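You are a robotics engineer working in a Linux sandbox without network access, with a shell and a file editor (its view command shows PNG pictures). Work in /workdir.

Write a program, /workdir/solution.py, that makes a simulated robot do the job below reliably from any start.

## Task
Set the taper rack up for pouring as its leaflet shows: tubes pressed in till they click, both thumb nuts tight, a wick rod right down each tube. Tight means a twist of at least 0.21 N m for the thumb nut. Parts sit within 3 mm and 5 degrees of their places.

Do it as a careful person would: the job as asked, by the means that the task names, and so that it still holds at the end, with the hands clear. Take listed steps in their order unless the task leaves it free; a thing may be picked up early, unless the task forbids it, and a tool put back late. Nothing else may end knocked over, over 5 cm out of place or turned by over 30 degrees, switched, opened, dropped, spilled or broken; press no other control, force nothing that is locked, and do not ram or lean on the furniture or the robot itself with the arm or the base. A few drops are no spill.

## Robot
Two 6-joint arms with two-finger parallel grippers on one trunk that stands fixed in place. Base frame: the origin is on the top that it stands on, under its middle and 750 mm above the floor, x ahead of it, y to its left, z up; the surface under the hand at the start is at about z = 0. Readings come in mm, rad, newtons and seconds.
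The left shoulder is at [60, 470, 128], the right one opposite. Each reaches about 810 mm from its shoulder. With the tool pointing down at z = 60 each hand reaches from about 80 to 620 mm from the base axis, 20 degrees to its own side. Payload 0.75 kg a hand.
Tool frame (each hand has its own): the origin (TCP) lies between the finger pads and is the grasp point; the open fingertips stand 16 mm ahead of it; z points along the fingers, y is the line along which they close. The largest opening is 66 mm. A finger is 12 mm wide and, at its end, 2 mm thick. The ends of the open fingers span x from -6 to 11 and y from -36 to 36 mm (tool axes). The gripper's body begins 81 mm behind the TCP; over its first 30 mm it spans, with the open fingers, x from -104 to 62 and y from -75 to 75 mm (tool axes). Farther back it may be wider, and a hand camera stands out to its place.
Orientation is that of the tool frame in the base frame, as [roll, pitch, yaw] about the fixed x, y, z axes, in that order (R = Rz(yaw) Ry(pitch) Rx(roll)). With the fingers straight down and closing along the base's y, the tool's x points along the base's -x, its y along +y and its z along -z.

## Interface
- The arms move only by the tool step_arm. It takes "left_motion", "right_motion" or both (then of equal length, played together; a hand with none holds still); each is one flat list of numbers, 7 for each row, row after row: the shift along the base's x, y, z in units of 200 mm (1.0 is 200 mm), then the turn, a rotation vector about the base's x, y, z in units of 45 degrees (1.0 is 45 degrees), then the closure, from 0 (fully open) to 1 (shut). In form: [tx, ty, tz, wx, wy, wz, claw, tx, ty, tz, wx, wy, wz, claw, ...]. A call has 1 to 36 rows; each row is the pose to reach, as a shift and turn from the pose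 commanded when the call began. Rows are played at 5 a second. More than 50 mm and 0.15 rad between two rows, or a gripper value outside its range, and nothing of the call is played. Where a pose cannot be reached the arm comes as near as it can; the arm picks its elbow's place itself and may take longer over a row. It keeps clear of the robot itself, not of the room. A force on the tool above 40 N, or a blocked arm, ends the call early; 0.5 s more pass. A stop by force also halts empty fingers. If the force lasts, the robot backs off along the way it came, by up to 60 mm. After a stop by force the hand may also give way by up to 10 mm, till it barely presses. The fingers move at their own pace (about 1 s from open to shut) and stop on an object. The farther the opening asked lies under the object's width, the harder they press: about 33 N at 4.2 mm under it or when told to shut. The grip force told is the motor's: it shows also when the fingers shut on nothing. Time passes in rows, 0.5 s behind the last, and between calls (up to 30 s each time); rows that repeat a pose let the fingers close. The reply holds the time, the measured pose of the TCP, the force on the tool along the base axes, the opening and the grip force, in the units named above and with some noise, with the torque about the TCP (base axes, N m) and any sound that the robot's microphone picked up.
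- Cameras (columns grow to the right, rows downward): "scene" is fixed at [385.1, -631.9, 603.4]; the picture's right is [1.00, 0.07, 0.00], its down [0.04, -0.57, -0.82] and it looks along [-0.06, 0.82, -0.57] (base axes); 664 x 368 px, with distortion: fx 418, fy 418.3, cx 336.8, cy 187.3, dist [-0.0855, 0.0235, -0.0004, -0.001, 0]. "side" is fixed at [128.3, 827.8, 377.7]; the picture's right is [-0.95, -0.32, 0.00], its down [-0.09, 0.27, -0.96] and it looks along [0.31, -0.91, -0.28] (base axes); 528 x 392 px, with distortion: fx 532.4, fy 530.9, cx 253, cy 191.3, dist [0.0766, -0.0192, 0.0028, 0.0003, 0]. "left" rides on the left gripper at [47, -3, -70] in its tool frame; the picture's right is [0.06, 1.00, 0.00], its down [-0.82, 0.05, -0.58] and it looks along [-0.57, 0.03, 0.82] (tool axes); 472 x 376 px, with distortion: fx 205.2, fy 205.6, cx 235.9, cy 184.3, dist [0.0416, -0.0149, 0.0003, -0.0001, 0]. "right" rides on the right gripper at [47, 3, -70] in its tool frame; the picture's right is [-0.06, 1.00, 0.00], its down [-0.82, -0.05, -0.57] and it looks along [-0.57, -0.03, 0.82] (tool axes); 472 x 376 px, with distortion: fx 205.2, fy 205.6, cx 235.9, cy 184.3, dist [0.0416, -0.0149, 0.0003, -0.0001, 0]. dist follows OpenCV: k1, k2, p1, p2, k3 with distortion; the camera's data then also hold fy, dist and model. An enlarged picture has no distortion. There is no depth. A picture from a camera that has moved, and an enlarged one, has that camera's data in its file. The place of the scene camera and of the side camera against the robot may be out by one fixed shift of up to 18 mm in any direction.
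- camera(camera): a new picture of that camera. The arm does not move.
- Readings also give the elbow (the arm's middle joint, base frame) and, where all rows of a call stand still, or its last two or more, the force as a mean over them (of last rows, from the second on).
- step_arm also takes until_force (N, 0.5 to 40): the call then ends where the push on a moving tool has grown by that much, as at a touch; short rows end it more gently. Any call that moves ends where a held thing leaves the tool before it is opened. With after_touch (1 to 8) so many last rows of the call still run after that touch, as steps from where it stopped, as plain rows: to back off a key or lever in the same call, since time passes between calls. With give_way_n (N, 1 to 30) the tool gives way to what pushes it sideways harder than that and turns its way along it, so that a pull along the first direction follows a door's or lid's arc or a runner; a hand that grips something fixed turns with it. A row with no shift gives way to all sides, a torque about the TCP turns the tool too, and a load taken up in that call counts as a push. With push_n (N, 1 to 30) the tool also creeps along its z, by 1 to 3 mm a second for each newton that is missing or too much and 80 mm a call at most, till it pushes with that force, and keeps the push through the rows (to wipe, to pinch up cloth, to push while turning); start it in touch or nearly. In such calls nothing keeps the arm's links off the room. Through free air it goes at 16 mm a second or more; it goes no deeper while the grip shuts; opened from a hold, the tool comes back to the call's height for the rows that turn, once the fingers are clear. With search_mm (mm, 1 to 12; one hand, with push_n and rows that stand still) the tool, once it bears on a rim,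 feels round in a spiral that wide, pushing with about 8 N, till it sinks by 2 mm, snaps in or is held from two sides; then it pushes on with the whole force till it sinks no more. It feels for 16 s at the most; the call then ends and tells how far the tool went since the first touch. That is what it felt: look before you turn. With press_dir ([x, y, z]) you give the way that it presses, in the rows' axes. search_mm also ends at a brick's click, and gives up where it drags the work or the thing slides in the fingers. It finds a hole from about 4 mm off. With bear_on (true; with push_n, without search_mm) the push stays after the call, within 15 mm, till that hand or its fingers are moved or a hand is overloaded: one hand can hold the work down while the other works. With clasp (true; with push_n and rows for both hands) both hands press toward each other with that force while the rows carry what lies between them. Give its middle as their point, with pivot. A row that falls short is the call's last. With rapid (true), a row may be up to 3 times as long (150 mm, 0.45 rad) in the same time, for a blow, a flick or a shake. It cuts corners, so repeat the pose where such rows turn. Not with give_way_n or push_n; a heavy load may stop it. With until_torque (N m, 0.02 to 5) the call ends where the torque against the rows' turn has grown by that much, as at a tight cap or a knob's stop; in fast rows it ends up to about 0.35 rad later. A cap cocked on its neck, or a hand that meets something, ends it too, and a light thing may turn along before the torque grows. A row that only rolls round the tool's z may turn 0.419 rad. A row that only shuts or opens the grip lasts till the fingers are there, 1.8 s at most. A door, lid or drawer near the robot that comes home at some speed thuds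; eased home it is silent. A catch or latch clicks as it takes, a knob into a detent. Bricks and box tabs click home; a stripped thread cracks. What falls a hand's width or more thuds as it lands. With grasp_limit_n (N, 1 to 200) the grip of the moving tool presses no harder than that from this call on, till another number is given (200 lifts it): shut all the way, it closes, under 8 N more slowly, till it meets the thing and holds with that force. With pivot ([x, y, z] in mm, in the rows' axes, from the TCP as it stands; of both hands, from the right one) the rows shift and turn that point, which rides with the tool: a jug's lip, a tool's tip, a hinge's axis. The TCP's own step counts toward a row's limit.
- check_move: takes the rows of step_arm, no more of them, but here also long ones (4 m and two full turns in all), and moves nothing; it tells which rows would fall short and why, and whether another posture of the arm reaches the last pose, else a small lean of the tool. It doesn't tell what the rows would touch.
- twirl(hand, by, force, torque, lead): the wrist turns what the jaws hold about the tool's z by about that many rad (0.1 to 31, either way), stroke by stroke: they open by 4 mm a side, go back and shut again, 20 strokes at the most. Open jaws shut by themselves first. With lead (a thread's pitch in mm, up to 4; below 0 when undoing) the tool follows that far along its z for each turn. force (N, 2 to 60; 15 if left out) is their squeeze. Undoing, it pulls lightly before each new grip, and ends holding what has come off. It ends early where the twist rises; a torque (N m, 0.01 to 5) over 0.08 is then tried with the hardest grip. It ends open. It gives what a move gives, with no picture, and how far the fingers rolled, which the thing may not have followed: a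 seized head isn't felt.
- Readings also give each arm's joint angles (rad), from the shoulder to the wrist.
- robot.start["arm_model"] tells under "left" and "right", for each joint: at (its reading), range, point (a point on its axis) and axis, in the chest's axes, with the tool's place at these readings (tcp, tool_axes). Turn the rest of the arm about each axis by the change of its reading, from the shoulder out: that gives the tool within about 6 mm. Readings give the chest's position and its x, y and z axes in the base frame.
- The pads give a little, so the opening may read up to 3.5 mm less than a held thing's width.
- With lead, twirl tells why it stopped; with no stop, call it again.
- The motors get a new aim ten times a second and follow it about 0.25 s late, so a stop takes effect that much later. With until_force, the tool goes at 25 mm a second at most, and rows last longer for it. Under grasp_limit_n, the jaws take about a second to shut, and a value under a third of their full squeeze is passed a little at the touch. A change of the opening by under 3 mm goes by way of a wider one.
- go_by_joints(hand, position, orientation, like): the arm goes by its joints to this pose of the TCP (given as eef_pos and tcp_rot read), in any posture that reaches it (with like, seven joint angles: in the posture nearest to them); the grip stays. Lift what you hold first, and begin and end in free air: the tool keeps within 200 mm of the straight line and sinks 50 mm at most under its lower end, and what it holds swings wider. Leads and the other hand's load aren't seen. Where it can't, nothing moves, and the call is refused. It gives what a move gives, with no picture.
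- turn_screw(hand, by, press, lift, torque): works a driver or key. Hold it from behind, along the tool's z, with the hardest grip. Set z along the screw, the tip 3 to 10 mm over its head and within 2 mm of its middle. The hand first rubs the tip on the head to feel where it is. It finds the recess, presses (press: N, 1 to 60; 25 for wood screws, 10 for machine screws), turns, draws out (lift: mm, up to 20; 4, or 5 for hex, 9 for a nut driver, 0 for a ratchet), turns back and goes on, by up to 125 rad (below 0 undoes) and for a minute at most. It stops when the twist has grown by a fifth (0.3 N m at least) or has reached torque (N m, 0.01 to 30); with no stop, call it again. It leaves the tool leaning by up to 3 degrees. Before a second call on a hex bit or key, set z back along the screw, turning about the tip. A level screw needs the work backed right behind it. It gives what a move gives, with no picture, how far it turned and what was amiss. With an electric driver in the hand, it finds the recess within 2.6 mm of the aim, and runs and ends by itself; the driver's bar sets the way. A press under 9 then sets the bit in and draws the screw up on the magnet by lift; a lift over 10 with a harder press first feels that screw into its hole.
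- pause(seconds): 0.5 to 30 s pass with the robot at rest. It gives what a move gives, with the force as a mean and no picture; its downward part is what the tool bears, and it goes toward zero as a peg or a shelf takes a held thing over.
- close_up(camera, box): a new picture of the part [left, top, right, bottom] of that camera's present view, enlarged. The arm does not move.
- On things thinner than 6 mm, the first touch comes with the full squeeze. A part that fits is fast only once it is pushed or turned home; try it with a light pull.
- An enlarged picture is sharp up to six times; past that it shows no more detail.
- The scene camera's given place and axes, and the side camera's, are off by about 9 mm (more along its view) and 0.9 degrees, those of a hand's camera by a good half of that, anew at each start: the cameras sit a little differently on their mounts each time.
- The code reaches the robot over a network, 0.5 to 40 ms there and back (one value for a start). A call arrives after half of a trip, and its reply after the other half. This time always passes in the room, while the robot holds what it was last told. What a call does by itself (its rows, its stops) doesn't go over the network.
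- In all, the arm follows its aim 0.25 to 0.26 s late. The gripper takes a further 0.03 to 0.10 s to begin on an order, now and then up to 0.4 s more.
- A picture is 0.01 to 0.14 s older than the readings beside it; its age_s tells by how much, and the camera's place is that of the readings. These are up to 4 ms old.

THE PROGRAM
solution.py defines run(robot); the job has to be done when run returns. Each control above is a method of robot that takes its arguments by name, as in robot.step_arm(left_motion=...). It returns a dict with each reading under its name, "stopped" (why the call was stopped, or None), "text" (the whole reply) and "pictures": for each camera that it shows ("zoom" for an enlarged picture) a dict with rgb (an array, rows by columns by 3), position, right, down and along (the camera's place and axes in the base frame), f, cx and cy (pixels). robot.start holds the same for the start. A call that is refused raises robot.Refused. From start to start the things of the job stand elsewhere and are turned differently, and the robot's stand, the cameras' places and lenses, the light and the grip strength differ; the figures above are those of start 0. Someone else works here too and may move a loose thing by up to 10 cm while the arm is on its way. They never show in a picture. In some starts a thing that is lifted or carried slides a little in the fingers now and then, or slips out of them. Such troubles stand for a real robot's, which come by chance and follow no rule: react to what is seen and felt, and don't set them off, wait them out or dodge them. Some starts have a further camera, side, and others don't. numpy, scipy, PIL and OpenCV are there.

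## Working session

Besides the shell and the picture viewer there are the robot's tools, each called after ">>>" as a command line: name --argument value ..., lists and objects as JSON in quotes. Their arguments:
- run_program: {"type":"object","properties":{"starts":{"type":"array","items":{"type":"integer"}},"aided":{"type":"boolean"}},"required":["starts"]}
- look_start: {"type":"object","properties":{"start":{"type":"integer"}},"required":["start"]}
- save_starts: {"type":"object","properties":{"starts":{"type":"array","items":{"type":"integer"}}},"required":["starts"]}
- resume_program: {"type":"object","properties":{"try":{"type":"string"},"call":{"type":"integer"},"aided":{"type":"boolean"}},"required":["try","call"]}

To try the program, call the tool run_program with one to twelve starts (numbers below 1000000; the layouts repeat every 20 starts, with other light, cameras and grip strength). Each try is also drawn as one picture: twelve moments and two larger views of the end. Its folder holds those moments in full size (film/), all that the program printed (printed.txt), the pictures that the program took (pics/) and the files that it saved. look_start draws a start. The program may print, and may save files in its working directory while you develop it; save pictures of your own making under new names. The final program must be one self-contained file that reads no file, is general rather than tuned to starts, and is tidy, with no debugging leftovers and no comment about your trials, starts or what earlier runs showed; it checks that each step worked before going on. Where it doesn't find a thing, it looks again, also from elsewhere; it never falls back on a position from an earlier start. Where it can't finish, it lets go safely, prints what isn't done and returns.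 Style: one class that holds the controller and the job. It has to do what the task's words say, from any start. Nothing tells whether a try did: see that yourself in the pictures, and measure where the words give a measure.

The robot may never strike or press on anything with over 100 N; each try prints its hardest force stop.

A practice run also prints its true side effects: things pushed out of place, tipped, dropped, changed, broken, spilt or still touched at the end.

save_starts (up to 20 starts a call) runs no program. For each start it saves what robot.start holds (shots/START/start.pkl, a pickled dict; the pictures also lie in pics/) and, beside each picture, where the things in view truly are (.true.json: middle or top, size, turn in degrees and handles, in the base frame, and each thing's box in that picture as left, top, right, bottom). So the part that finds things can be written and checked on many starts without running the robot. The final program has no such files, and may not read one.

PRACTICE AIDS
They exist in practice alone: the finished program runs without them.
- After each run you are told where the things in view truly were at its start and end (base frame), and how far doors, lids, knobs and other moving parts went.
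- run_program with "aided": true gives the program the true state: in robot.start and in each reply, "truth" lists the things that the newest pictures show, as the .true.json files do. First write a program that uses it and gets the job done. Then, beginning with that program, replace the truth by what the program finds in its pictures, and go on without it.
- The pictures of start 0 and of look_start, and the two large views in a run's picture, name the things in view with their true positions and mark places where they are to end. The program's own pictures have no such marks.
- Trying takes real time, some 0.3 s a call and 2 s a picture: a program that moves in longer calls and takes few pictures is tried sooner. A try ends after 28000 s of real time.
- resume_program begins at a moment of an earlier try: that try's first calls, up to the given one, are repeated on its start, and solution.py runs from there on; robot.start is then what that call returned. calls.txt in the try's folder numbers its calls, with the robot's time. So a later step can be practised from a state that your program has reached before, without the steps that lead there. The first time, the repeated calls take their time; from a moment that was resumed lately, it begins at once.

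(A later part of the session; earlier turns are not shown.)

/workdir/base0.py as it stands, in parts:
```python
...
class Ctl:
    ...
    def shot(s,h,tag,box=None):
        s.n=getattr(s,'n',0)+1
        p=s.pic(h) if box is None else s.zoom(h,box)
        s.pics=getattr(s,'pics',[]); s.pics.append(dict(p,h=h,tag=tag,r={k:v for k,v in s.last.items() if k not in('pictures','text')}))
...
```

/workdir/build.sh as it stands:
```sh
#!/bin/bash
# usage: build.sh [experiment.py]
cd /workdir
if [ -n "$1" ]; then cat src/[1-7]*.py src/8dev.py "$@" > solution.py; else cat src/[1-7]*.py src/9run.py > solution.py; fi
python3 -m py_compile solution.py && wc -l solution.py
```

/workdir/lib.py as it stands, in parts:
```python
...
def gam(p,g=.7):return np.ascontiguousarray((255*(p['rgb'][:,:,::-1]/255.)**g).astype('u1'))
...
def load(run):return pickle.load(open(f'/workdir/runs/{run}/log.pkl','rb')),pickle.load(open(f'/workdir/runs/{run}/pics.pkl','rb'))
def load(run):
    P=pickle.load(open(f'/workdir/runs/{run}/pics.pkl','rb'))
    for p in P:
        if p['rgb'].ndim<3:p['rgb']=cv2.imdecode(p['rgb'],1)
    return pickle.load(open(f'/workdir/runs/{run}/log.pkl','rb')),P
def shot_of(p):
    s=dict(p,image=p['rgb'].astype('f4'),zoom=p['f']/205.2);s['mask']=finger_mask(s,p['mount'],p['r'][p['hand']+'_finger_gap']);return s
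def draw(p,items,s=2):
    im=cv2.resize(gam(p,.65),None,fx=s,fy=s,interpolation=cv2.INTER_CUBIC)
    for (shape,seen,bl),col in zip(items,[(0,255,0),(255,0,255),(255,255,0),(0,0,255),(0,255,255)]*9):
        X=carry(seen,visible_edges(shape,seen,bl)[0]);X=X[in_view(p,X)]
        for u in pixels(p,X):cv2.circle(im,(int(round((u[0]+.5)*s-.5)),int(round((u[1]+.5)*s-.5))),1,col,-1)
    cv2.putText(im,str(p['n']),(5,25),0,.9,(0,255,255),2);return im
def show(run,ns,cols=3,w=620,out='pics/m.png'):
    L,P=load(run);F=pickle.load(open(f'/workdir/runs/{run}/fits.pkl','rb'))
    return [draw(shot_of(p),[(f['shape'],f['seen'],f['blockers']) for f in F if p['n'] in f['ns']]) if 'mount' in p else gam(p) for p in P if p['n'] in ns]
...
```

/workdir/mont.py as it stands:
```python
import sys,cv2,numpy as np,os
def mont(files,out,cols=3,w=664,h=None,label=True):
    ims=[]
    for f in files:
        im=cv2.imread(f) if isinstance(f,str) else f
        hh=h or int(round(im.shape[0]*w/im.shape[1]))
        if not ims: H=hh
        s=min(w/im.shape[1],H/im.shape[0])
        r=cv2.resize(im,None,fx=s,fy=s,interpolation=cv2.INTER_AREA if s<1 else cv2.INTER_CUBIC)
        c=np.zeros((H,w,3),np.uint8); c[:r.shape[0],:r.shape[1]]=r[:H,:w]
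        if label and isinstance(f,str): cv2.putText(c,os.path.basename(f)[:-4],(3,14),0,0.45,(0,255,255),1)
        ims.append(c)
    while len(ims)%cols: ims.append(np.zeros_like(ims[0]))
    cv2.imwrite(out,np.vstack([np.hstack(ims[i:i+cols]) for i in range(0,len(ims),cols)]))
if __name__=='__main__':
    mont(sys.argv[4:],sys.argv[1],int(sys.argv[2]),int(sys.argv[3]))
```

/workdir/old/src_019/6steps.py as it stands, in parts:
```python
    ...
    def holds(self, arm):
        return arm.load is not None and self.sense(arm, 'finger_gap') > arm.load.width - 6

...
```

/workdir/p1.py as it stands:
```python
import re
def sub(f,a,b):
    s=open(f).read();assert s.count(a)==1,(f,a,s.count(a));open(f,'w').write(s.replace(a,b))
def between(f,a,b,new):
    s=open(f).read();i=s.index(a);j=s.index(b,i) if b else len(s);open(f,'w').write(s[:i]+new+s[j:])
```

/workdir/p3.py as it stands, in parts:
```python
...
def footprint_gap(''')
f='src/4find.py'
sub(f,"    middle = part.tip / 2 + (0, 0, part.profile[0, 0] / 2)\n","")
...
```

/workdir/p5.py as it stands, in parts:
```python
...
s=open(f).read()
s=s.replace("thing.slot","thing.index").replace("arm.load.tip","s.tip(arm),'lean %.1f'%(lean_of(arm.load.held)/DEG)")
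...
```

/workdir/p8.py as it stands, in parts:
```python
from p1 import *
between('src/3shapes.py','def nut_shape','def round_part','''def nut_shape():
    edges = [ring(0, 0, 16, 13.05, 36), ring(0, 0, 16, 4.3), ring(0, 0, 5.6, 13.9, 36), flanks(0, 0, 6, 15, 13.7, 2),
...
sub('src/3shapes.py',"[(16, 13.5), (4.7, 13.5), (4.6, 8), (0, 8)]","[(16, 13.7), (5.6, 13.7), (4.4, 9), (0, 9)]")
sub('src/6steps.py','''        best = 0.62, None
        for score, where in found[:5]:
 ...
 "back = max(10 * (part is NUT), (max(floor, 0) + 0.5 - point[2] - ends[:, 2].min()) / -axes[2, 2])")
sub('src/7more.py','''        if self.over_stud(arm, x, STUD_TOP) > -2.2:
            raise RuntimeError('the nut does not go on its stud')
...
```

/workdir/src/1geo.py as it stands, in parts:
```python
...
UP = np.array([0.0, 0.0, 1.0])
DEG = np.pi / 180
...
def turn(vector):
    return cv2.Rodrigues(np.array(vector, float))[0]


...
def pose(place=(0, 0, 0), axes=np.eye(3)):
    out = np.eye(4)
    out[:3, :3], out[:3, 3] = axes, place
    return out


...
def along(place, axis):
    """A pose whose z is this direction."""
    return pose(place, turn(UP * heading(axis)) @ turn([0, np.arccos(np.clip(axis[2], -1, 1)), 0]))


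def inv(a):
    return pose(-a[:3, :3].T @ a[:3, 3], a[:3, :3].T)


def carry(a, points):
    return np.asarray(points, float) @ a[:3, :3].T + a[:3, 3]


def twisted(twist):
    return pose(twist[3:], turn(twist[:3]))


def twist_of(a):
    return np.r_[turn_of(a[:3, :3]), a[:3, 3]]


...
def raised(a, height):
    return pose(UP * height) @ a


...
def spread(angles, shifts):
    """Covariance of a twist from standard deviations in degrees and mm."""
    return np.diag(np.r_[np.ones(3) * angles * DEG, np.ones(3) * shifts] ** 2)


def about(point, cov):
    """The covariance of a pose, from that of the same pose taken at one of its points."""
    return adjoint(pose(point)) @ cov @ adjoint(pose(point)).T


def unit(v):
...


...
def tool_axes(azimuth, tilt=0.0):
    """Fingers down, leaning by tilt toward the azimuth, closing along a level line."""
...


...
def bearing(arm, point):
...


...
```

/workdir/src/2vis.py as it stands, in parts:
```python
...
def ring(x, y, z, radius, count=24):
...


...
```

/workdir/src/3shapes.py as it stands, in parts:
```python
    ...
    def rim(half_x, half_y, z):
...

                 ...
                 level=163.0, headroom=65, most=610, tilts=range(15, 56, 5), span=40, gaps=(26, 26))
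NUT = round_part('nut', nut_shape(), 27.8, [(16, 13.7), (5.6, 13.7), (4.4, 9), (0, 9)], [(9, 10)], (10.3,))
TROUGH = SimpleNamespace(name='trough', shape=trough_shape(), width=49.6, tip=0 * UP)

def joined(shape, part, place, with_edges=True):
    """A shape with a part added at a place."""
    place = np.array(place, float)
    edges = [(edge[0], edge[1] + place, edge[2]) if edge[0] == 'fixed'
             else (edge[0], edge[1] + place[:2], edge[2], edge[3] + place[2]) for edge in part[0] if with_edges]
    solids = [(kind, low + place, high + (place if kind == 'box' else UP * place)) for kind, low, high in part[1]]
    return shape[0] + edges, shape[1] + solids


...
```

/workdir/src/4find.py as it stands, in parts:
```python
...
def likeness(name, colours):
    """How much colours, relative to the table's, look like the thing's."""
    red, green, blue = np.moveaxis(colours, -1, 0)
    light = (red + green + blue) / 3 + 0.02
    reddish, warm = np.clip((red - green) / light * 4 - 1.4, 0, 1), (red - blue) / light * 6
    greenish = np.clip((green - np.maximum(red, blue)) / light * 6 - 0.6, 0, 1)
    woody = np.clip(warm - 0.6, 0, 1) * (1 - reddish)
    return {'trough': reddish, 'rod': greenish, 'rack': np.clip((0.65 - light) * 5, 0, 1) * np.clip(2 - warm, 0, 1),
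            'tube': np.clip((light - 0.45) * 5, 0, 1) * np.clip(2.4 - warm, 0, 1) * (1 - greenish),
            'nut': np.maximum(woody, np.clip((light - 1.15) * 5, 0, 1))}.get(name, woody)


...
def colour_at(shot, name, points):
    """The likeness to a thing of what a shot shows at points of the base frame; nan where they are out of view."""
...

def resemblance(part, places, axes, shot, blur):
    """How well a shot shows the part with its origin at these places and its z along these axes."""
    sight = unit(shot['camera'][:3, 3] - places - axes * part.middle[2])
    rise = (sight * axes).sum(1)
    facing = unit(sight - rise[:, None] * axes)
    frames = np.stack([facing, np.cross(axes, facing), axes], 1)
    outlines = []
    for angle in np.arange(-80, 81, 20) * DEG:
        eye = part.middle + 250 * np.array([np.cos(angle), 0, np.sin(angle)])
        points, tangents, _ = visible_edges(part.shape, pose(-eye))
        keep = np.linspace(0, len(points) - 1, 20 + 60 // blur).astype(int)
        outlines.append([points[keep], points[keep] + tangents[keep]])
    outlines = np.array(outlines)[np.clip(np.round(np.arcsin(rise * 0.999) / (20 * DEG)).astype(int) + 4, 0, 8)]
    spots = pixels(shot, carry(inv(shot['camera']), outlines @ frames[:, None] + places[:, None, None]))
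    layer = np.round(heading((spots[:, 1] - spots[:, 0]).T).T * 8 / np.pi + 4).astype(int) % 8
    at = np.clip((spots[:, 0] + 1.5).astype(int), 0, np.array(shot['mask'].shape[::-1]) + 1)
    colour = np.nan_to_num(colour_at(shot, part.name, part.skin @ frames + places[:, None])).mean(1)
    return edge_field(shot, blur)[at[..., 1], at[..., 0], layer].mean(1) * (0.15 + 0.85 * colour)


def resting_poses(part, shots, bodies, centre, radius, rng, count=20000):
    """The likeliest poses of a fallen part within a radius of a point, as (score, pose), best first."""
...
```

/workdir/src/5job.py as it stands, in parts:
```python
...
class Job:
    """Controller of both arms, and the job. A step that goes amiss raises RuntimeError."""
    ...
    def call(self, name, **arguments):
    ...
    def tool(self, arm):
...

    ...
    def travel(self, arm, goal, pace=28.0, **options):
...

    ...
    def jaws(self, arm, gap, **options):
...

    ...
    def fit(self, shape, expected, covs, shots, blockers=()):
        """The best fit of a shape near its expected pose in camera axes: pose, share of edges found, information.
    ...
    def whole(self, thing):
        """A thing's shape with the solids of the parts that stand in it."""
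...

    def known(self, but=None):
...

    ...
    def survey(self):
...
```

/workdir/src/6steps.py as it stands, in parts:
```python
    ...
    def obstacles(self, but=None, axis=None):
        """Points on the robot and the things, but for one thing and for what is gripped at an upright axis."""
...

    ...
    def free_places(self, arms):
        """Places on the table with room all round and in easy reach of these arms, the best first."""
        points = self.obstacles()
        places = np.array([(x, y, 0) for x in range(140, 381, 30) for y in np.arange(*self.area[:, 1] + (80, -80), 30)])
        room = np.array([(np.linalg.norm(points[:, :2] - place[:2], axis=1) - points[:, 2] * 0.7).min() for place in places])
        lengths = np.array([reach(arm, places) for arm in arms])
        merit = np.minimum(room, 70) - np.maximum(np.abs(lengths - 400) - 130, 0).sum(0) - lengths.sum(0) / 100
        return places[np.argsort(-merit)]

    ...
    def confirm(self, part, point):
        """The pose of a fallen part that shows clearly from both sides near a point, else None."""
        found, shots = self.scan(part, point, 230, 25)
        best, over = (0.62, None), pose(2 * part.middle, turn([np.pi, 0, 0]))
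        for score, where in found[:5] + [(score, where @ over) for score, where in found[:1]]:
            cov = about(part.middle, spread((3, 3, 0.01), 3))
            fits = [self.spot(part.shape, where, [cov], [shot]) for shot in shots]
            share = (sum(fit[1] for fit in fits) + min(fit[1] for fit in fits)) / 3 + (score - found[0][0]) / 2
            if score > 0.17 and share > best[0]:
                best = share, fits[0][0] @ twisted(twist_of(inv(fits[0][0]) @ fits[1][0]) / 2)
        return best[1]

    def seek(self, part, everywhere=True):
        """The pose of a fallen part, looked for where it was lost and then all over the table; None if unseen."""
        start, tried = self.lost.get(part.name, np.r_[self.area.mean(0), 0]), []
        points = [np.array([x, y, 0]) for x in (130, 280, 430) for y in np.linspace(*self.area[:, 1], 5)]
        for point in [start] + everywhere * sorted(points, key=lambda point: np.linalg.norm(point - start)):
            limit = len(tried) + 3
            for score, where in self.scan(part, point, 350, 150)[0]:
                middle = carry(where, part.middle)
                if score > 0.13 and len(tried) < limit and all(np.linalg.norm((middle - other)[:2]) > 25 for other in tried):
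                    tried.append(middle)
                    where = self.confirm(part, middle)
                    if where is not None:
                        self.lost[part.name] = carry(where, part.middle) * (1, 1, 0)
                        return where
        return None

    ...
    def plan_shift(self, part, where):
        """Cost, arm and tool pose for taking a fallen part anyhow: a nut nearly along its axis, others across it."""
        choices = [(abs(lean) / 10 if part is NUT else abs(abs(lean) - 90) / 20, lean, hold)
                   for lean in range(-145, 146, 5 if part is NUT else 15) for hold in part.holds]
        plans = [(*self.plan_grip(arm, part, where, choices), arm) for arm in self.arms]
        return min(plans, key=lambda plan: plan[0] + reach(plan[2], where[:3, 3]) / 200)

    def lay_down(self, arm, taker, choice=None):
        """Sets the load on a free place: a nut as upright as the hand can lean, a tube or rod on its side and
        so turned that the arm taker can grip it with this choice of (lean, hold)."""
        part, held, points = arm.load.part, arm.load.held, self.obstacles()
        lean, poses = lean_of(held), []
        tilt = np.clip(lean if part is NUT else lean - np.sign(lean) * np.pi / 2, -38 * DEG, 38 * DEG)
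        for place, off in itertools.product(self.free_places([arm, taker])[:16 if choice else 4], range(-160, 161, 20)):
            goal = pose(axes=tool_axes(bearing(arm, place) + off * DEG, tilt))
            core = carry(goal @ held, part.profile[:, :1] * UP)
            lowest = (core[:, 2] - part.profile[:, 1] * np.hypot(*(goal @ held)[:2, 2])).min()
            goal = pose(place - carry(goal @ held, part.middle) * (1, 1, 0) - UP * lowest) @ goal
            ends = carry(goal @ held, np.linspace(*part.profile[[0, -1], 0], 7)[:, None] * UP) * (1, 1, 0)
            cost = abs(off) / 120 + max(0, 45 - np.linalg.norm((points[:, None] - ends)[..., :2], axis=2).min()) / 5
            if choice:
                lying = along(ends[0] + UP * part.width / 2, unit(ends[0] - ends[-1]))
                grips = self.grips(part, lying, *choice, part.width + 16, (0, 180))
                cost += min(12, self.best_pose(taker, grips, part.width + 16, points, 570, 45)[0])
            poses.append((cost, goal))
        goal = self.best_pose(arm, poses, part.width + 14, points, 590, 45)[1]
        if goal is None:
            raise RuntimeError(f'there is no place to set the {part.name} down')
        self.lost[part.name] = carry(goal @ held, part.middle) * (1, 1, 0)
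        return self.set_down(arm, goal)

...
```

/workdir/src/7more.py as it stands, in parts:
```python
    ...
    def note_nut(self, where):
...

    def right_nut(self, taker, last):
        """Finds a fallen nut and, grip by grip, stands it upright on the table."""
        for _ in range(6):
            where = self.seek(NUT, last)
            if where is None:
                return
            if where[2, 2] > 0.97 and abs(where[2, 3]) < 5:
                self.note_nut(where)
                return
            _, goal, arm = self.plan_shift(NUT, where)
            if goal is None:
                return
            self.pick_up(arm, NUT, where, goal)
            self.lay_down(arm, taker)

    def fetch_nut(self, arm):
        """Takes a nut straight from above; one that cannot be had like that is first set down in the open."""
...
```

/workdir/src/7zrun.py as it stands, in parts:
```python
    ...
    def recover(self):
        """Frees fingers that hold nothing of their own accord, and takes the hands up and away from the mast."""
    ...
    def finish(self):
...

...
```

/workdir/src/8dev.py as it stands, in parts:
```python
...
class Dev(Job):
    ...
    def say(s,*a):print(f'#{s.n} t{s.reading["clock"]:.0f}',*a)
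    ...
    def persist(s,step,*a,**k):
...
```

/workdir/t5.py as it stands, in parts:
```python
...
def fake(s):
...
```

```bash
cd /workdir; export OMP_NUM_THREADS=1 OPENBLAS_NUM_THREADS=1; cat > v1.py <<'E'
from lib import *
ims=[]
for run,ns in (('022_start5',list(range(173,181))+list(range(191,200))+list(range(224,228))),('022_start8',list(range(95,104))+list(range(110,118)))):
    L,P=load(run)
    for p in P:
        if p['n'] in ns and p['f']>300:
            im=gam(p,.8);cv2.putText(im,'%s %d z%.1f'%(run[-1],p['n'],p['f']/205),(5,25),0,.8,(0,255,255),2);ims.append(im)
print(len(ims));mont(ims,'pics/m.png',5,380)
E
python3 v1.py
```

```text
14
```

View /workdir/pics/m.png

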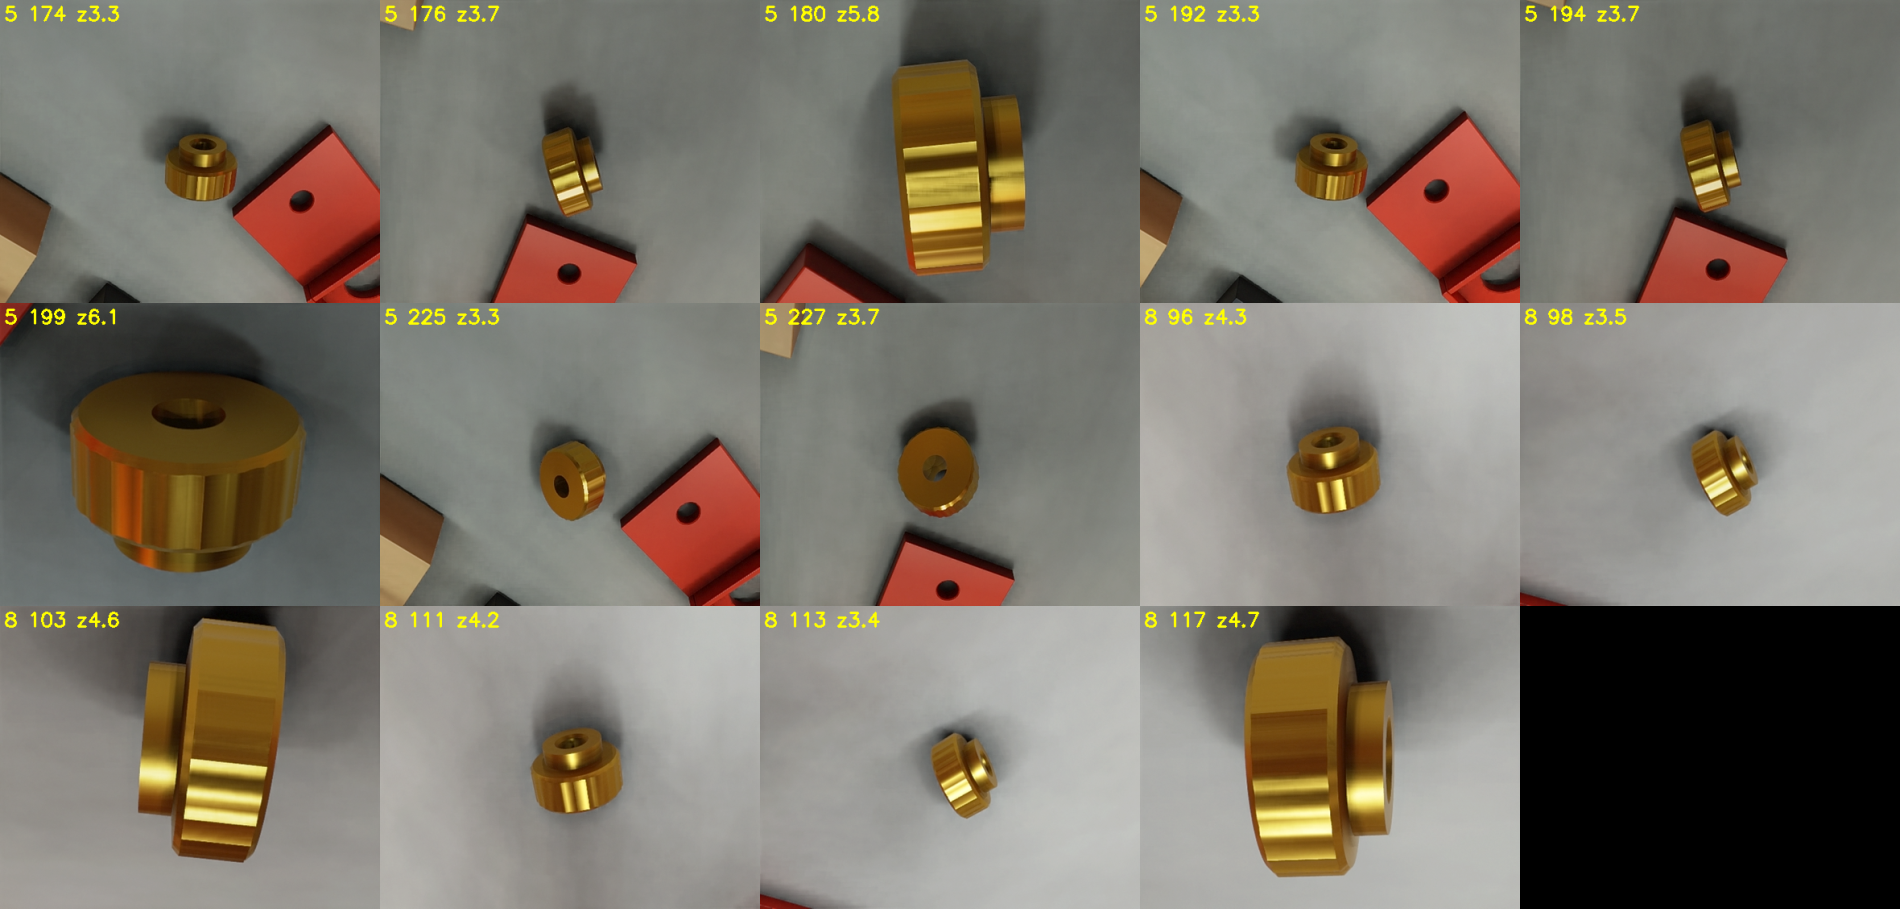

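```bash
cd /workdir; export OMP_NUM_THREADS=1 OPENBLAS_NUM_THREADS=1; cat > p9.py <<'E'
from p1 import *
sub('src/3shapes.py','def joined(','''def underside(part, where):
    """The height of a round part's lowest point."""
    return (carry(where, part.profile[:, :1] * UP)[:, 2] - part.profile[:, 1] * np.hypot(*where[:2, 2])).min()


def nut_rests(where):
    """The ways in which a nut can rest at a place: upright, upside down, leaning on its collar or on its rim."""
    turns = [(0, 0), (180, 0)] + list(itertools.product((46, 90), range(0, 360, 18)))
    rests = [pose(carry(where, NUT.middle), turn(UP * yaw * DEG) @ turn([0, tilt * DEG, 0])) @ pose(-NUT.middle)
             for tilt, yaw in turns]
    return [raised(rest, underside(NUT, where) - underside(NUT, rest)) for rest in rests]


def joined(''')
between('src/6steps.py','        best, over = (0.62','    def seek','''        best, cov = (0.62, None), about(part.middle, spread((5, 5, 0.01) if part is NUT else (3, 3, 0.01), 3))
        found = [((score - found[0][0]) / 2, where) for score, where in found[:5] if score > (0.1 if part is NUT else 0.17)]
        if found and part is NUT:
            found = [(-0.05, where) for where in nut_rests(found[0][1])] + [(-0.1, where) for _, where in found]
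        for merit, where in found:
            fits = [self.spot(part.shape, where, [cov], [shot]) for shot in shots]
            merit += (sum(fit[1] for fit in fits) + min(fit[1] for fit in fits)) / 3
            if merit > best[0]:
                best = merit, fits[0][0] @ twisted(twist_of(inv(fits[0][0]) @ fits[1][0]) / 2)
        return best[1]

''')
sub('src/6steps.py','''            core = carry(goal @ held, part.profile[:, :1] * UP)
            lowest = (core[:, 2] - part.profile[:, 1] * np.hypot(*(goal @ held)[:2, 2])).min()
            goal = pose(place - carry(goal @ held, part.middle) * (1, 1, 0) - UP * lowest) @ goal
''','''            goal = pose(place - np.r_[carry(goal @ held, part.middle)[:2], underside(part, goal @ held)]) @ goal
''')
sub('src/6steps.py','''        points = self.obstacles()
        places = np.array''','''        points = np.vstack([self.obstacles(), *self.lost.values()])
        places = np.array''')
sub('src/6steps.py','abs(lean) / 10 if part is NUT','abs(lean) / 5 if part is NUT')
sub('src/7more.py','''            self.lay_down(arm, taker)

    def fetch_nut''','''            if where[2, 2] < -0.5:
                self.lay_down(arm, arm, (50, NUT.holds[0]))
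            else:
                self.lay_down(arm, taker)

    def fetch_nut''')
E
python3 p9.py
cat > v5.py <<'E'
from lib import *
from t5 import fake
for run,cases in (('022_start5',((57,59,(100,289)),(149,151,(240,-163)),(174,176,(203,-25)),(192,194,(205,-19)),(221,223,(284,-76)),(225,227,(203,-30)))),('022_start8',((72,74,(217,333)),(96,98,(198,217)),(111,113,(197,217))))):
    L,P=load(run);P={p['n']:p for p in P};j=fake(int(run[-1]))
    for n in j.nuts:n.pose=None
    for a,b,pt in cases:
        if a not in P:a=max(n for n in P if n<b)
        shots=[dict(shot_of(P[n]),arm=getattr(j,P[n]['hand'])) for n in(a,b)]
        j.camera=lambda s:s['camera'];sh=[]
        def scan(part,point,d,r):return resting_poses(part,shots,[(j.whole(t)[1],j.where(t)) for t in j.known()],point,r+2,j.rng),shots
        def spot(*a,**k):
            r=Job.spot(j,*a,**k);sh.append(r);return r
        j.scan=scan;j.spot=spot;t=time.time();w=j.confirm(NUT,np.r_[pt,10.]);S=np.array([r[1] for r in sh]).reshape(-1,2)
        m=(S.sum(1)+S.min(1,initial=9))/3
        print(run,a,None if w is None else (carry(w,NUT.middle),w[:3,2]),'%.0fs'%(time.time()-t),[(int(k),round(float(m[k]),2)) for k in np.argsort(-m)[:7]])
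E
python3 v5.py
```

```text
022_start5 57 (array([100.27, 289.36,   7.88]), array([-0.01,  0.01,  1.  ])) 16s [(42, 0.89), (0, 0.88), (10, 0.59), (7, 0.57), (8, 0.55), (6, 0.55), (11, 0.55)]
022_start5 149 (array([ 237.92, -162.37,   10.74]), array([-0.  , -0.02, -1.  ])) 13s [(42, 0.9), (0, 0.75), (1, 0.71), (43, 0.67), (17, 0.61), (38, 0.61), (14, 0.6)]
022_start5 174 (array([198.6 , -24.54,  14.94]), array([0.84, 0.54, 0.02])) 15s [(24, 0.81), (23, 0.75), (25, 0.74), (0, 0.71), (32, 0.69), (34, 0.69), (3, 0.67)]
022_start5 192 (array([201.95, -20.69,  14.45]), array([0.87, 0.5 , 0.  ])) 13s [(24, 0.87), (23, 0.74), (25, 0.7), (34, 0.68), (22, 0.67), (3, 0.67), (21, 0.66)]
022_start5 221 None 15s [(10, 0.4), (12, 0.38), (33, 0.38), (34, 0.37), (41, 0.37), (38, 0.37), (40, 0.37)]
022_start5 225 (array([202.8 , -27.24,  14.3 ]), array([ 0.41, -0.6 ,  0.69])) 16s [(19, 0.82), (18, 0.8), (20, 0.67), (21, 0.65), (17, 0.6), (2, 0.59), (42, 0.58)]
022_start8 72 (array([216.74, 336.63,  10.85]), array([-0.01,  0.02, -1.  ])) 13s [(1, 0.89), (42, 0.89), (0, 0.72), (12, 0.64), (43, 0.62), (11, 0.56), (32, 0.55)]
022_start8 96 None 11s [(14, 0.62), (24, 0.62), (22, 0.61), (31, 0.6), (34, 0.59), (21, 0.59), (42, 0.59)]
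022_start8 111 (array([195.01, 221.19,  14.5 ]), array([ 0.24, -0.97,  0.01])) 12s [(38, 0.71), (42, 0.66), (43, 0.65), (29, 0.64), (4, 0.63), (26, 0.63), (6, 0.63)]
```

```bash
cd /workdir; export OMP_NUM_THREADS=1 OPENBLAS_NUM_THREADS=1; cat > v6.py <<'E'
from lib import *
from t5 import fake
L,P=load('022_start8');P={p['n']:p for p in P};j=fake(8);ims=[]
for n in j.nuts:n.pose=None
j.camera=lambda s:s['camera']
for n in (96,98,111,113):
    s=dict(shot_of(P[n]),arm=j.left)
    w=along(np.array([196,221,13.8]),np.array([.16,-.99,0]))@pose(-NUT.middle)
    out=[]
    for k in range(6):
        r=j.spot(NUT.shape,pose(j.rng.normal(size=3)*2*(k>0))@w,[about(NUT.middle,spread((5,5,.01),3))],[s]);out.append(r);print(n,'%.2f'%r[1],carry(r[0],NUT.middle),r[0][:3,2])
    b=max(out,key=lambda r:r[1]);ims.append(draw(s,[(NUT.shape,inv(s['camera'])@b[0],())],3)[300:850,450:1000])
    colour_at(s,'nut',np.zeros((1,3)));ims.append(cv2.resize(np.dstack([np.nan_to_num(s['nut'])*255]*3).astype('u1'),None,fx=3,fy=3)[300:850,450:1000])
mont(ims,'pics/m.png',4,450)
E
python3 v6.py
```

```text
96 0.67 [197.07 220.28  13.22] [ 0.16 -0.99  0.03]
96 0.86 [197.49 220.71  14.49] [ 0.13 -0.99  0.  ]
96 0.65 [198.82 222.85  13.19] [ 0.2  -0.98  0.03]
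96 0.52 [193.57 219.33  13.41] [ 0.14 -0.99  0.02]
96 0.51 [191.65 220.17  10.48] [ 0.15 -0.99  0.01]
96 0.55 [193.76 219.77  12.86] [ 0.16 -0.99 -0.02]
98 0.89 [195.85 221.5   14.03] [ 0.13 -0.99 -0.01]
98 0.85 [195.55 221.56  14.41] [ 0.12 -0.99 -0.01]
98 0.73 [195.51 221.78  14.71] [ 0.11 -0.99  0.04]
98 0.59 [193.83 223.44  12.52] [ 0.17 -0.99  0.02]
98 0.70 [190.93 220.75  12.11] [ 0.18 -0.98  0.02]
98 0.89 [195.62 221.6   14.58] [ 0.13 -0.99 -0.01]
111 0.67 [196.88 220.1   13.46] [ 0.21 -0.98  0.07]
111 0.58 [195.26 223.68  13.69] [ 0.14 -0.99 -0.01]
111 0.57 [199.47 218.47  13.33] [ 0.16 -0.99  0.02]
111 0.56 [195.65 219.98  10.8 ] [ 0.17 -0.99 -0.01]
111 0.66 [198.14 222.81  11.65] [ 0.16 -0.99  0.03]
111 0.57 [195.69 221.26  14.18] [ 0.17 -0.99 -0.01]
113 0.87 [196.05 221.42  14.06] [ 0.13 -0.99 -0.01]
113 0.87 [196.07 221.42  14.01] [ 0.13 -0.99 -0.01]
113 0.87 [196.06 221.42  14.05] [ 0.13 -0.99 -0.01]
113 0.87 [195.43 221.64  15.47] [ 0.13 -0.99 -0.01]
113 0.68 [192.26 218.63  11.31] [ 0.12 -0.98  0.13]
113 0.73 [196.1  221.56  13.9 ] [ 0.11 -0.99  0.03]
```

View /workdir/pics/m.png

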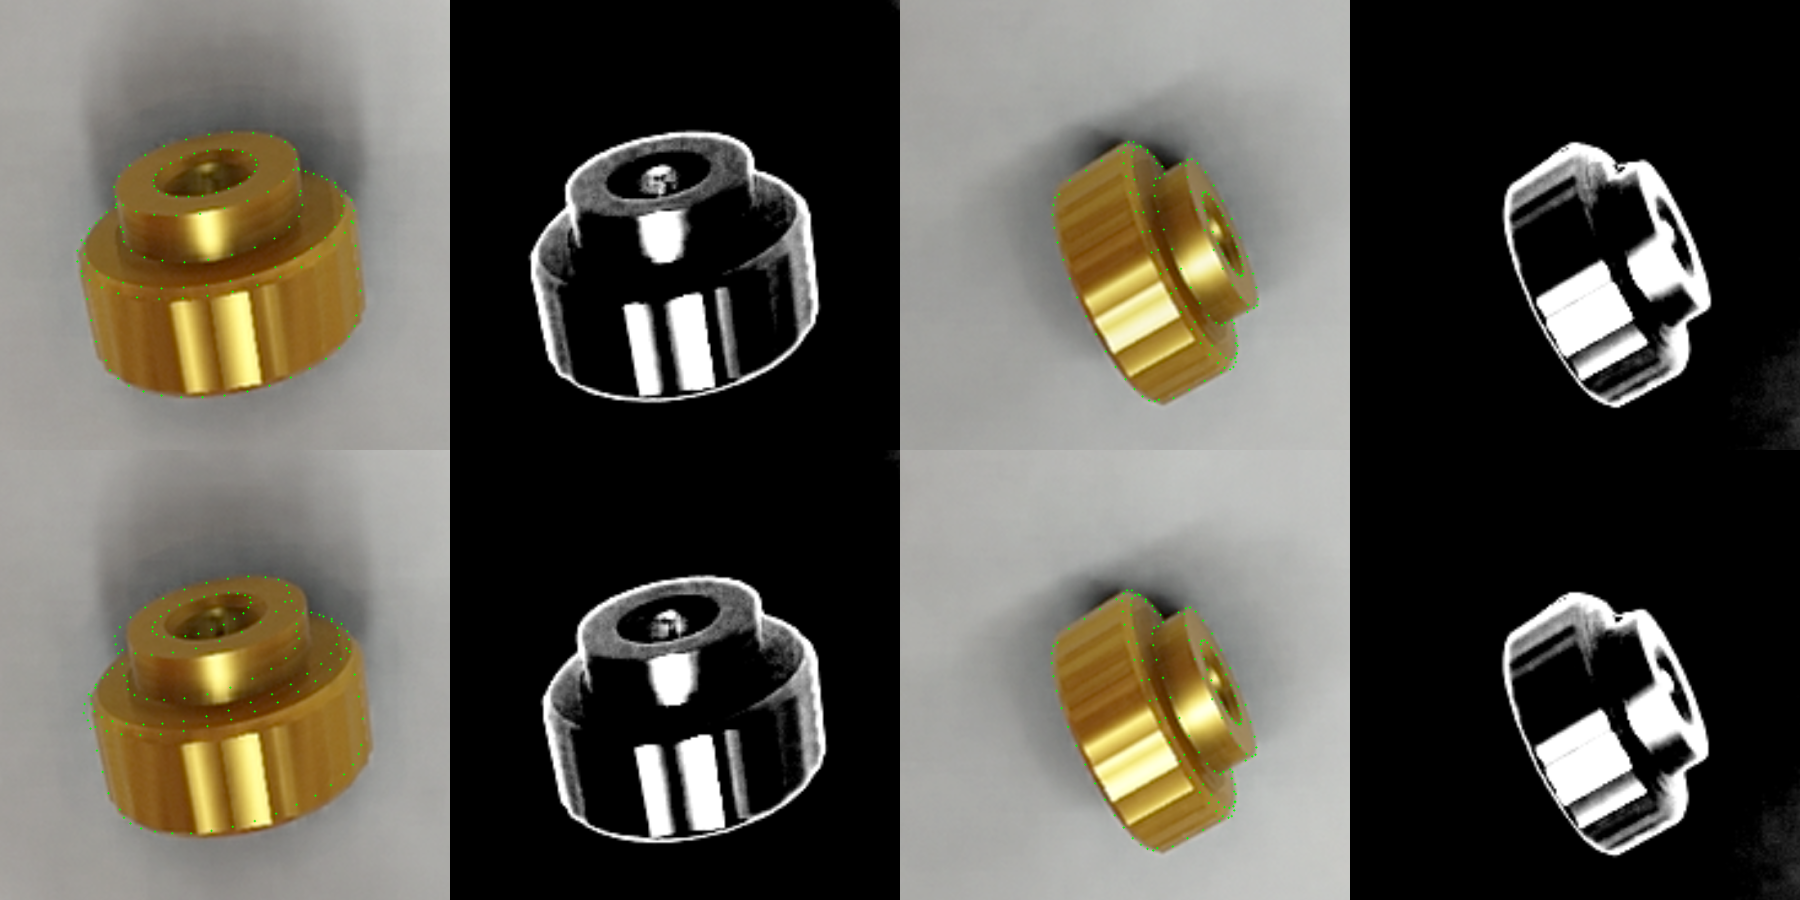

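```bash
cd /workdir; export OMP_NUM_THREADS=1 OPENBLAS_NUM_THREADS=1; cat > p10.py <<'E'
from p1 import *
sub('src/4find.py',"'nut': np.maximum(woody, np.clip((light - 1.15) * 5, 0, 1))}","'nut': np.clip(np.maximum((green - blue) / light * 5 - 1.6, (light - 1.3) * 5), 0, 1)}")
sub('src/4find.py','def resemblance(','''def centred(shot, where):
    """A nut's pose, shifted across the line of sight to the middle of the brassy patch there."""
    across = along(UP, unit(shot['camera'][:3, 3] - where[:3, 3]))[:3, :3]
    disc = np.vstack([ring(0, 0, 0, radius, 3 * radius)[1] for radius in range(1, 22, 2)]) @ across.T
    for _ in range(5):
        weight = np.nan_to_num(colour_at(shot, 'nut', carry(where, NUT.middle) + disc)) + 0.01
        where = pose(weight @ disc / weight.sum()) @ where
    return where


def resemblance(''')
between('src/6steps.py','        best, cov = (0.62','            merit +=','''        found = [((score - found[0][0]) / 2, where) for score, where in found[:5] if score > 0.17 - 0.07 * (part is NUT)]
        best, cov = (0.62, None), about(part.middle, spread((3, 3, 0.01), 3))
        if found and part is NUT:
            found = [(-0.05, where) for where in nut_rests(found[0][1])] + [(-0.1, where) for _, where in found]
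            cov = about(part.middle, spread((5, 5, 0.01), 1.2))
        for merit, where in found:
            fits = [self.spot(part.shape, centred(shot, where) if part is NUT else where, [cov], [shot]) for shot in shots]
''')
E
python3 p10.py; python3 v5.py; cat > v7.py <<'E'
from lib import *
ims=[]
for run in sorted(glob.glob('runs/01[6-9]_*')+glob.glob('runs/02[01]_*')):
    try:L,P=load(run[5:]);F=pickle.load(open(run+'/fits.pkl','rb'))
    except Exception:continue
    P={p['n']:p for p in P}
    for f in F:
        if f['who']=='locate' and f['shape'][1][0][0]=='drum' and len(f['ns'])==2:
            s=shot_of(P[f['ns'][1]]);colour_at(s,'nut',np.zeros((1,3)));ims+=[gam(s,.8),np.dstack([np.nan_to_num(s['nut'])*255]*3).astype('u1')[1:-1,1:-1]];break
mont(ims[:40],'pics/m.png',8,230)
E
python3 v7.py
```

```text
022_start5 57 (array([100.39, 289.01,   7.11]), array([-0.01,  0.02,  1.  ])) 20s [(0, 0.88), (42, 0.88), (5, 0.57), (8, 0.56), (10, 0.56), (7, 0.55), (9, 0.55)]
022_start5 149 (array([ 238.47, -161.73,    8.9 ]), array([ 0.03, -0.01, -1.  ])) 13s [(42, 0.86), (1, 0.85), (43, 0.7), (0, 0.68), (12, 0.67), (9, 0.66), (14, 0.65)]
022_start5 174 (array([197.95, -23.78,  15.72]), array([0.85, 0.52, 0.01])) 21s [(24, 0.87), (42, 0.84), (23, 0.81), (34, 0.75), (25, 0.71), (43, 0.69), (32, 0.67)]
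022_start5 192 (array([202.07, -21.12,  15.5 ]), array([0.87, 0.49, 0.02])) 16s [(42, 0.85), (24, 0.78), (25, 0.74), (23, 0.74), (43, 0.7), (22, 0.68), (19, 0.67)]
022_start5 221 None 18s [(9, 0.6), (8, 0.57), (11, 0.55), (29, 0.55), (28, 0.52), (41, 0.51), (20, 0.51)]
022_start5 225 (array([203.32, -26.48,  11.62]), array([ 0.41, -0.58,  0.7 ])) 15s [(42, 0.82), (19, 0.82), (18, 0.79), (20, 0.68), (21, 0.64), (17, 0.63), (16, 0.56)]
022_start8 72 (array([218.17, 335.59,   6.45]), array([ 0.01,  0.  , -1.  ])) 12s [(1, 0.82), (42, 0.78), (0, 0.76), (11, 0.65), (8, 0.64), (9, 0.62), (15, 0.62)]
022_start8 96 (array([196.72, 220.81,  15.45]), array([ 0.06, -1.  , -0.  ])) 14s [(42, 0.74), (37, 0.7), (26, 0.66), (43, 0.65), (27, 0.65), (9, 0.64), (20, 0.64)]
022_start8 111 (array([196.99, 220.37,  14.7 ]), array([ 0.06, -1.  , -0.  ])) 16s [(42, 0.74), (37, 0.7), (27, 0.69), (26, 0.68), (43, 0.65), (38, 0.64), (11, 0.64)]
```

View /workdir/pics/m.png

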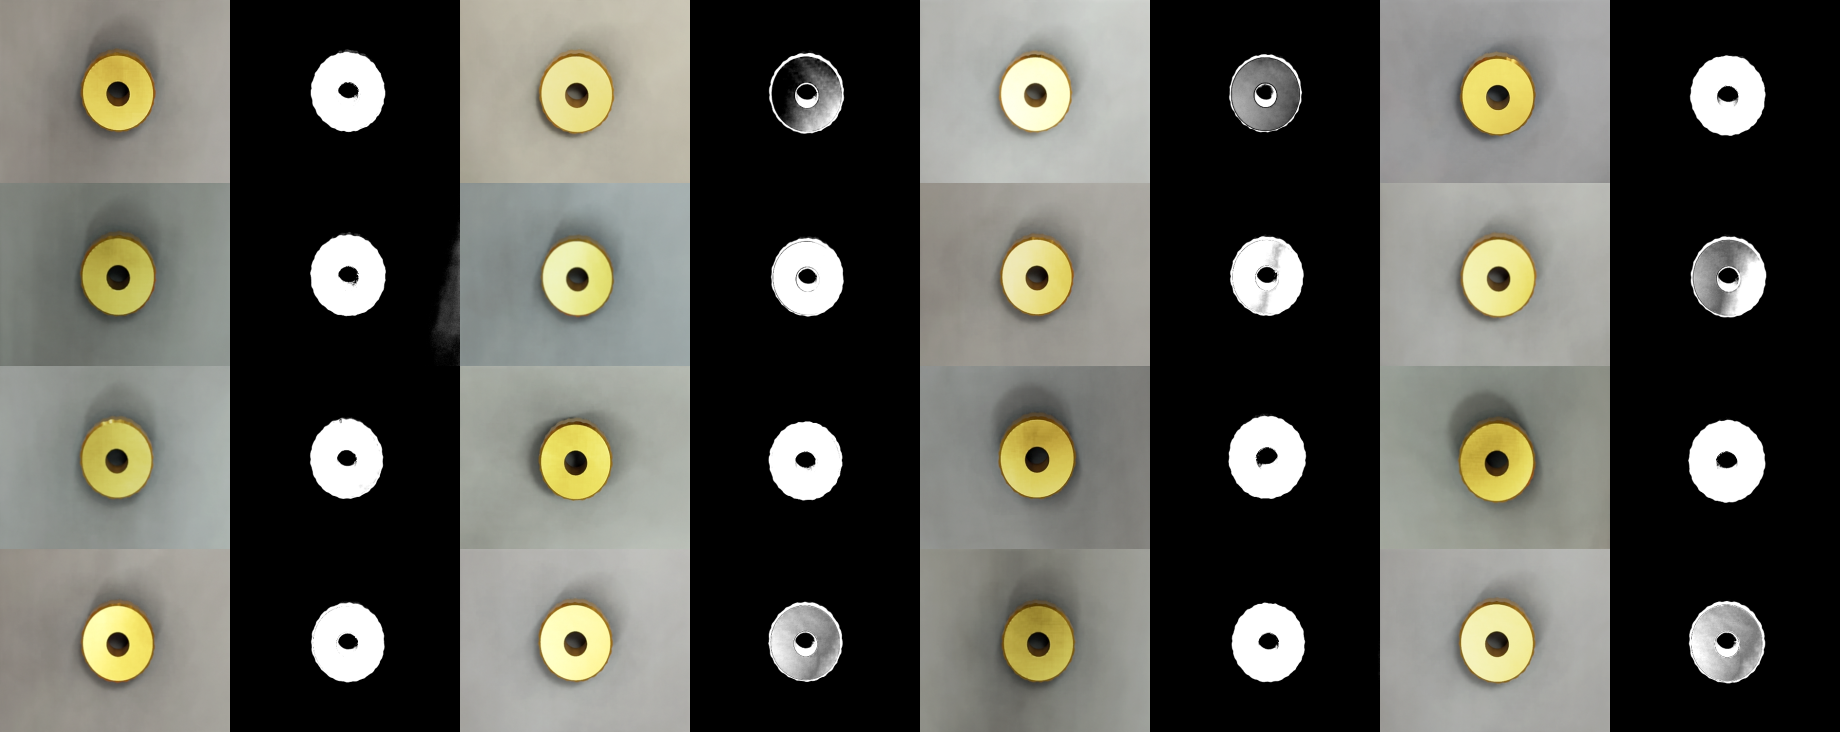

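```bash
cd /workdir; export OMP_NUM_THREADS=1 OPENBLAS_NUM_THREADS=1; cp -r src /tmp/src_rests; cat > p11.py <<'E'
from p1 import *
sub('src/4find.py',"(light - 1.3) * 5), 0, 1)}","(light - 1.15) * 5), 0, 1)}")
between('src/4find.py','def centred','def resemblance','')
between('src/3shapes.py','def nut_rests','def joined','')
sub('src/3shapes.py',"[(9, 10)], (10.3,)","[(9, 10), (12, 7), (12, 15), (7.5, 1)], (10.3,)")
between('src/6steps.py','        found = [((score - found','    def seek','''        best, over = (0.62, None), pose(2 * part.middle, turn([np.pi, 0, 0]))
        cov = about(part.middle, spread((3, 3, 0.01), 2 if part is NUT else 3))
        for score, where in found[:5] + [(score, where @ over) for score, where in found[:1]]:
            fits = [self.spot(part.shape, where, [cov], [shot]) for shot in shots]
            share = (sum(fit[1] for fit in fits) + min(fit[1] for fit in fits)) / 3 + (score - found[0][0]) / 2
            if score > (0.1 if part is NUT else 0.17) and share > best[0]:
                best = share, fits[0][0] @ twisted(twist_of(inv(fits[0][0]) @ fits[1][0]) / 2)
        return best[1]

''')
E
python3 p11.py; sed -i "s/        def scan(part,point,d,r):return \(.*\),shots$/        def scan(part,point,d,r):\n            f=\1;print('   ',*['%.2f %s;'%(c,w[:3,2]) for c,w in f[:5]]);return f,shots/" v5.py; python3 v5.py
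```

```text
    0.52 [-0.02  0.01  1.  ];
022_start5 57 (array([100.34, 289.28,   7.66]), array([-0.01,  0.01,  1.  ])) 3s [(0, 0.88), (1, 0.45)]
    0.34 [-0. -0.  1.]; 0.32 [ 0.02 -0.01 -1.  ];
022_start5 149 (array([ 238.09, -161.93,    9.64]), array([ 0.  , -0.01, -1.  ])) 4s [(1, 0.9), (2, 0.68), (0, 0.67)]
    0.32 [0.86 0.51 0.  ]; 0.25 [-0.88 -0.46  0.12];
022_start5 174 (array([198.22, -23.76,  15.82]), array([0.86, 0.51, 0.03])) 4s [(0, 0.81), (2, 0.77), (1, 0.71)]
    0.34 [0.87 0.49 0.02]; 0.26 [-0.87 -0.46  0.18];
022_start5 192 (array([201.49, -20.36,  16.81]), array([0.87, 0.49, 0.02])) 4s [(0, 0.82), (2, 0.76), (1, 0.68)]
    0.13 [-0.98  0.06  0.21]; 0.12 [-0.4   0.92 -0.03]; 0.12 [ 0.99  0.01 -0.13]; 0.12 [ 0.37 -0.93 -0.06]; 0.11 [-0.99 -0.1   0.03];
022_start5 221 None 5s [(3, 0.44), (1, 0.36), (0, 0.35), (2, 0.26), (5, 0.25), (4, 0.08)]
    0.33 [ 0.42 -0.58  0.7 ];
022_start5 225 (array([203.09, -26.79,  12.72]), array([ 0.41, -0.59,  0.7 ])) 4s [(0, 0.83), (1, 0.54)]
    0.39 [-0.02  0.01 -1.  ];
022_start8 72 (array([217.59, 336.06,   8.35]), array([ 0.  ,  0.01, -1.  ])) 4s [(0, 0.88), (1, 0.64)]
    0.33 [ 0.14 -0.99 -0.03]; 0.29 [-0.11  0.99 -0.  ];
022_start8 96 (array([196.97, 221.21,  12.22]), array([ 0.13, -0.99, -0.02])) 4s [(1, 0.76), (0, 0.74), (2, 0.66)]
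    0.33 [ 0.11 -0.99 -0.  ]; 0.26 [-0.09  1.   -0.  ];
022_start8 111 (array([197.17, 220.58,  13.06]), array([ 0.13, -0.99, -0.01])) 4s [(0, 0.87), (1, 0.76), (2, 0.7)]
```

```bash
cd /workdir; export OMP_NUM_THREADS=1 OPENBLAS_NUM_THREADS=1; cat > p12.py <<'E'
from p1 import *
between('src/6steps.py','        best, over = (0.62','    def seek','''        best, cov = (0.62, None), about(part.middle, spread((3, 3, 0.01), 2 if part is NUT else 3))
        for score, where in found[:5]:
            fits = [self.spot(part.shape, where, [cov], [shot]) for shot in shots]
            share = (sum(fit[1] for fit in fits) + min(fit[1] for fit in fits)) / 3 + score - found[0][0]
            if score > 0.17 and share > best[0]:
                best = share, fits[0][0] @ twisted(twist_of(inv(fits[0][0]) @ fits[1][0]) / 2)
        return best[1]

''')
E
python3 p12.py
cat > x_nut.py <<'E'
def experiment(s):
    s.survey()
    for arm in s.arms:
        for k in range(2):
            s.say('####### trial',arm.hand,k)
            try:
                s.persist(lambda:s.fetch_nut(arm),4)
                if k==0:
                    where=s.tool(arm)@arm.load.held
                    s.travel(arm,pose(s.tool(arm)[:3,3]+(0,0,90),tool_axes(bearing(arm,where[:3,3]),.45)))
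                    s.jaws(arm,50);s.call('pause',seconds=1)
                    try:s.jaws(arm,0)
                    except RuntimeError:pass
                    s.recover();s.right_nut(arm,True)
                    if 'nut' in s.lost:print('NOT RIGHTED')
                else:s.note_nut(s.lay_down(arm,arm))
            except RuntimeError as e:print('FAILED',e);s.recover()
    s.finish()
E
./build.sh x_nut.py
```

```text
1997 solution.py
```

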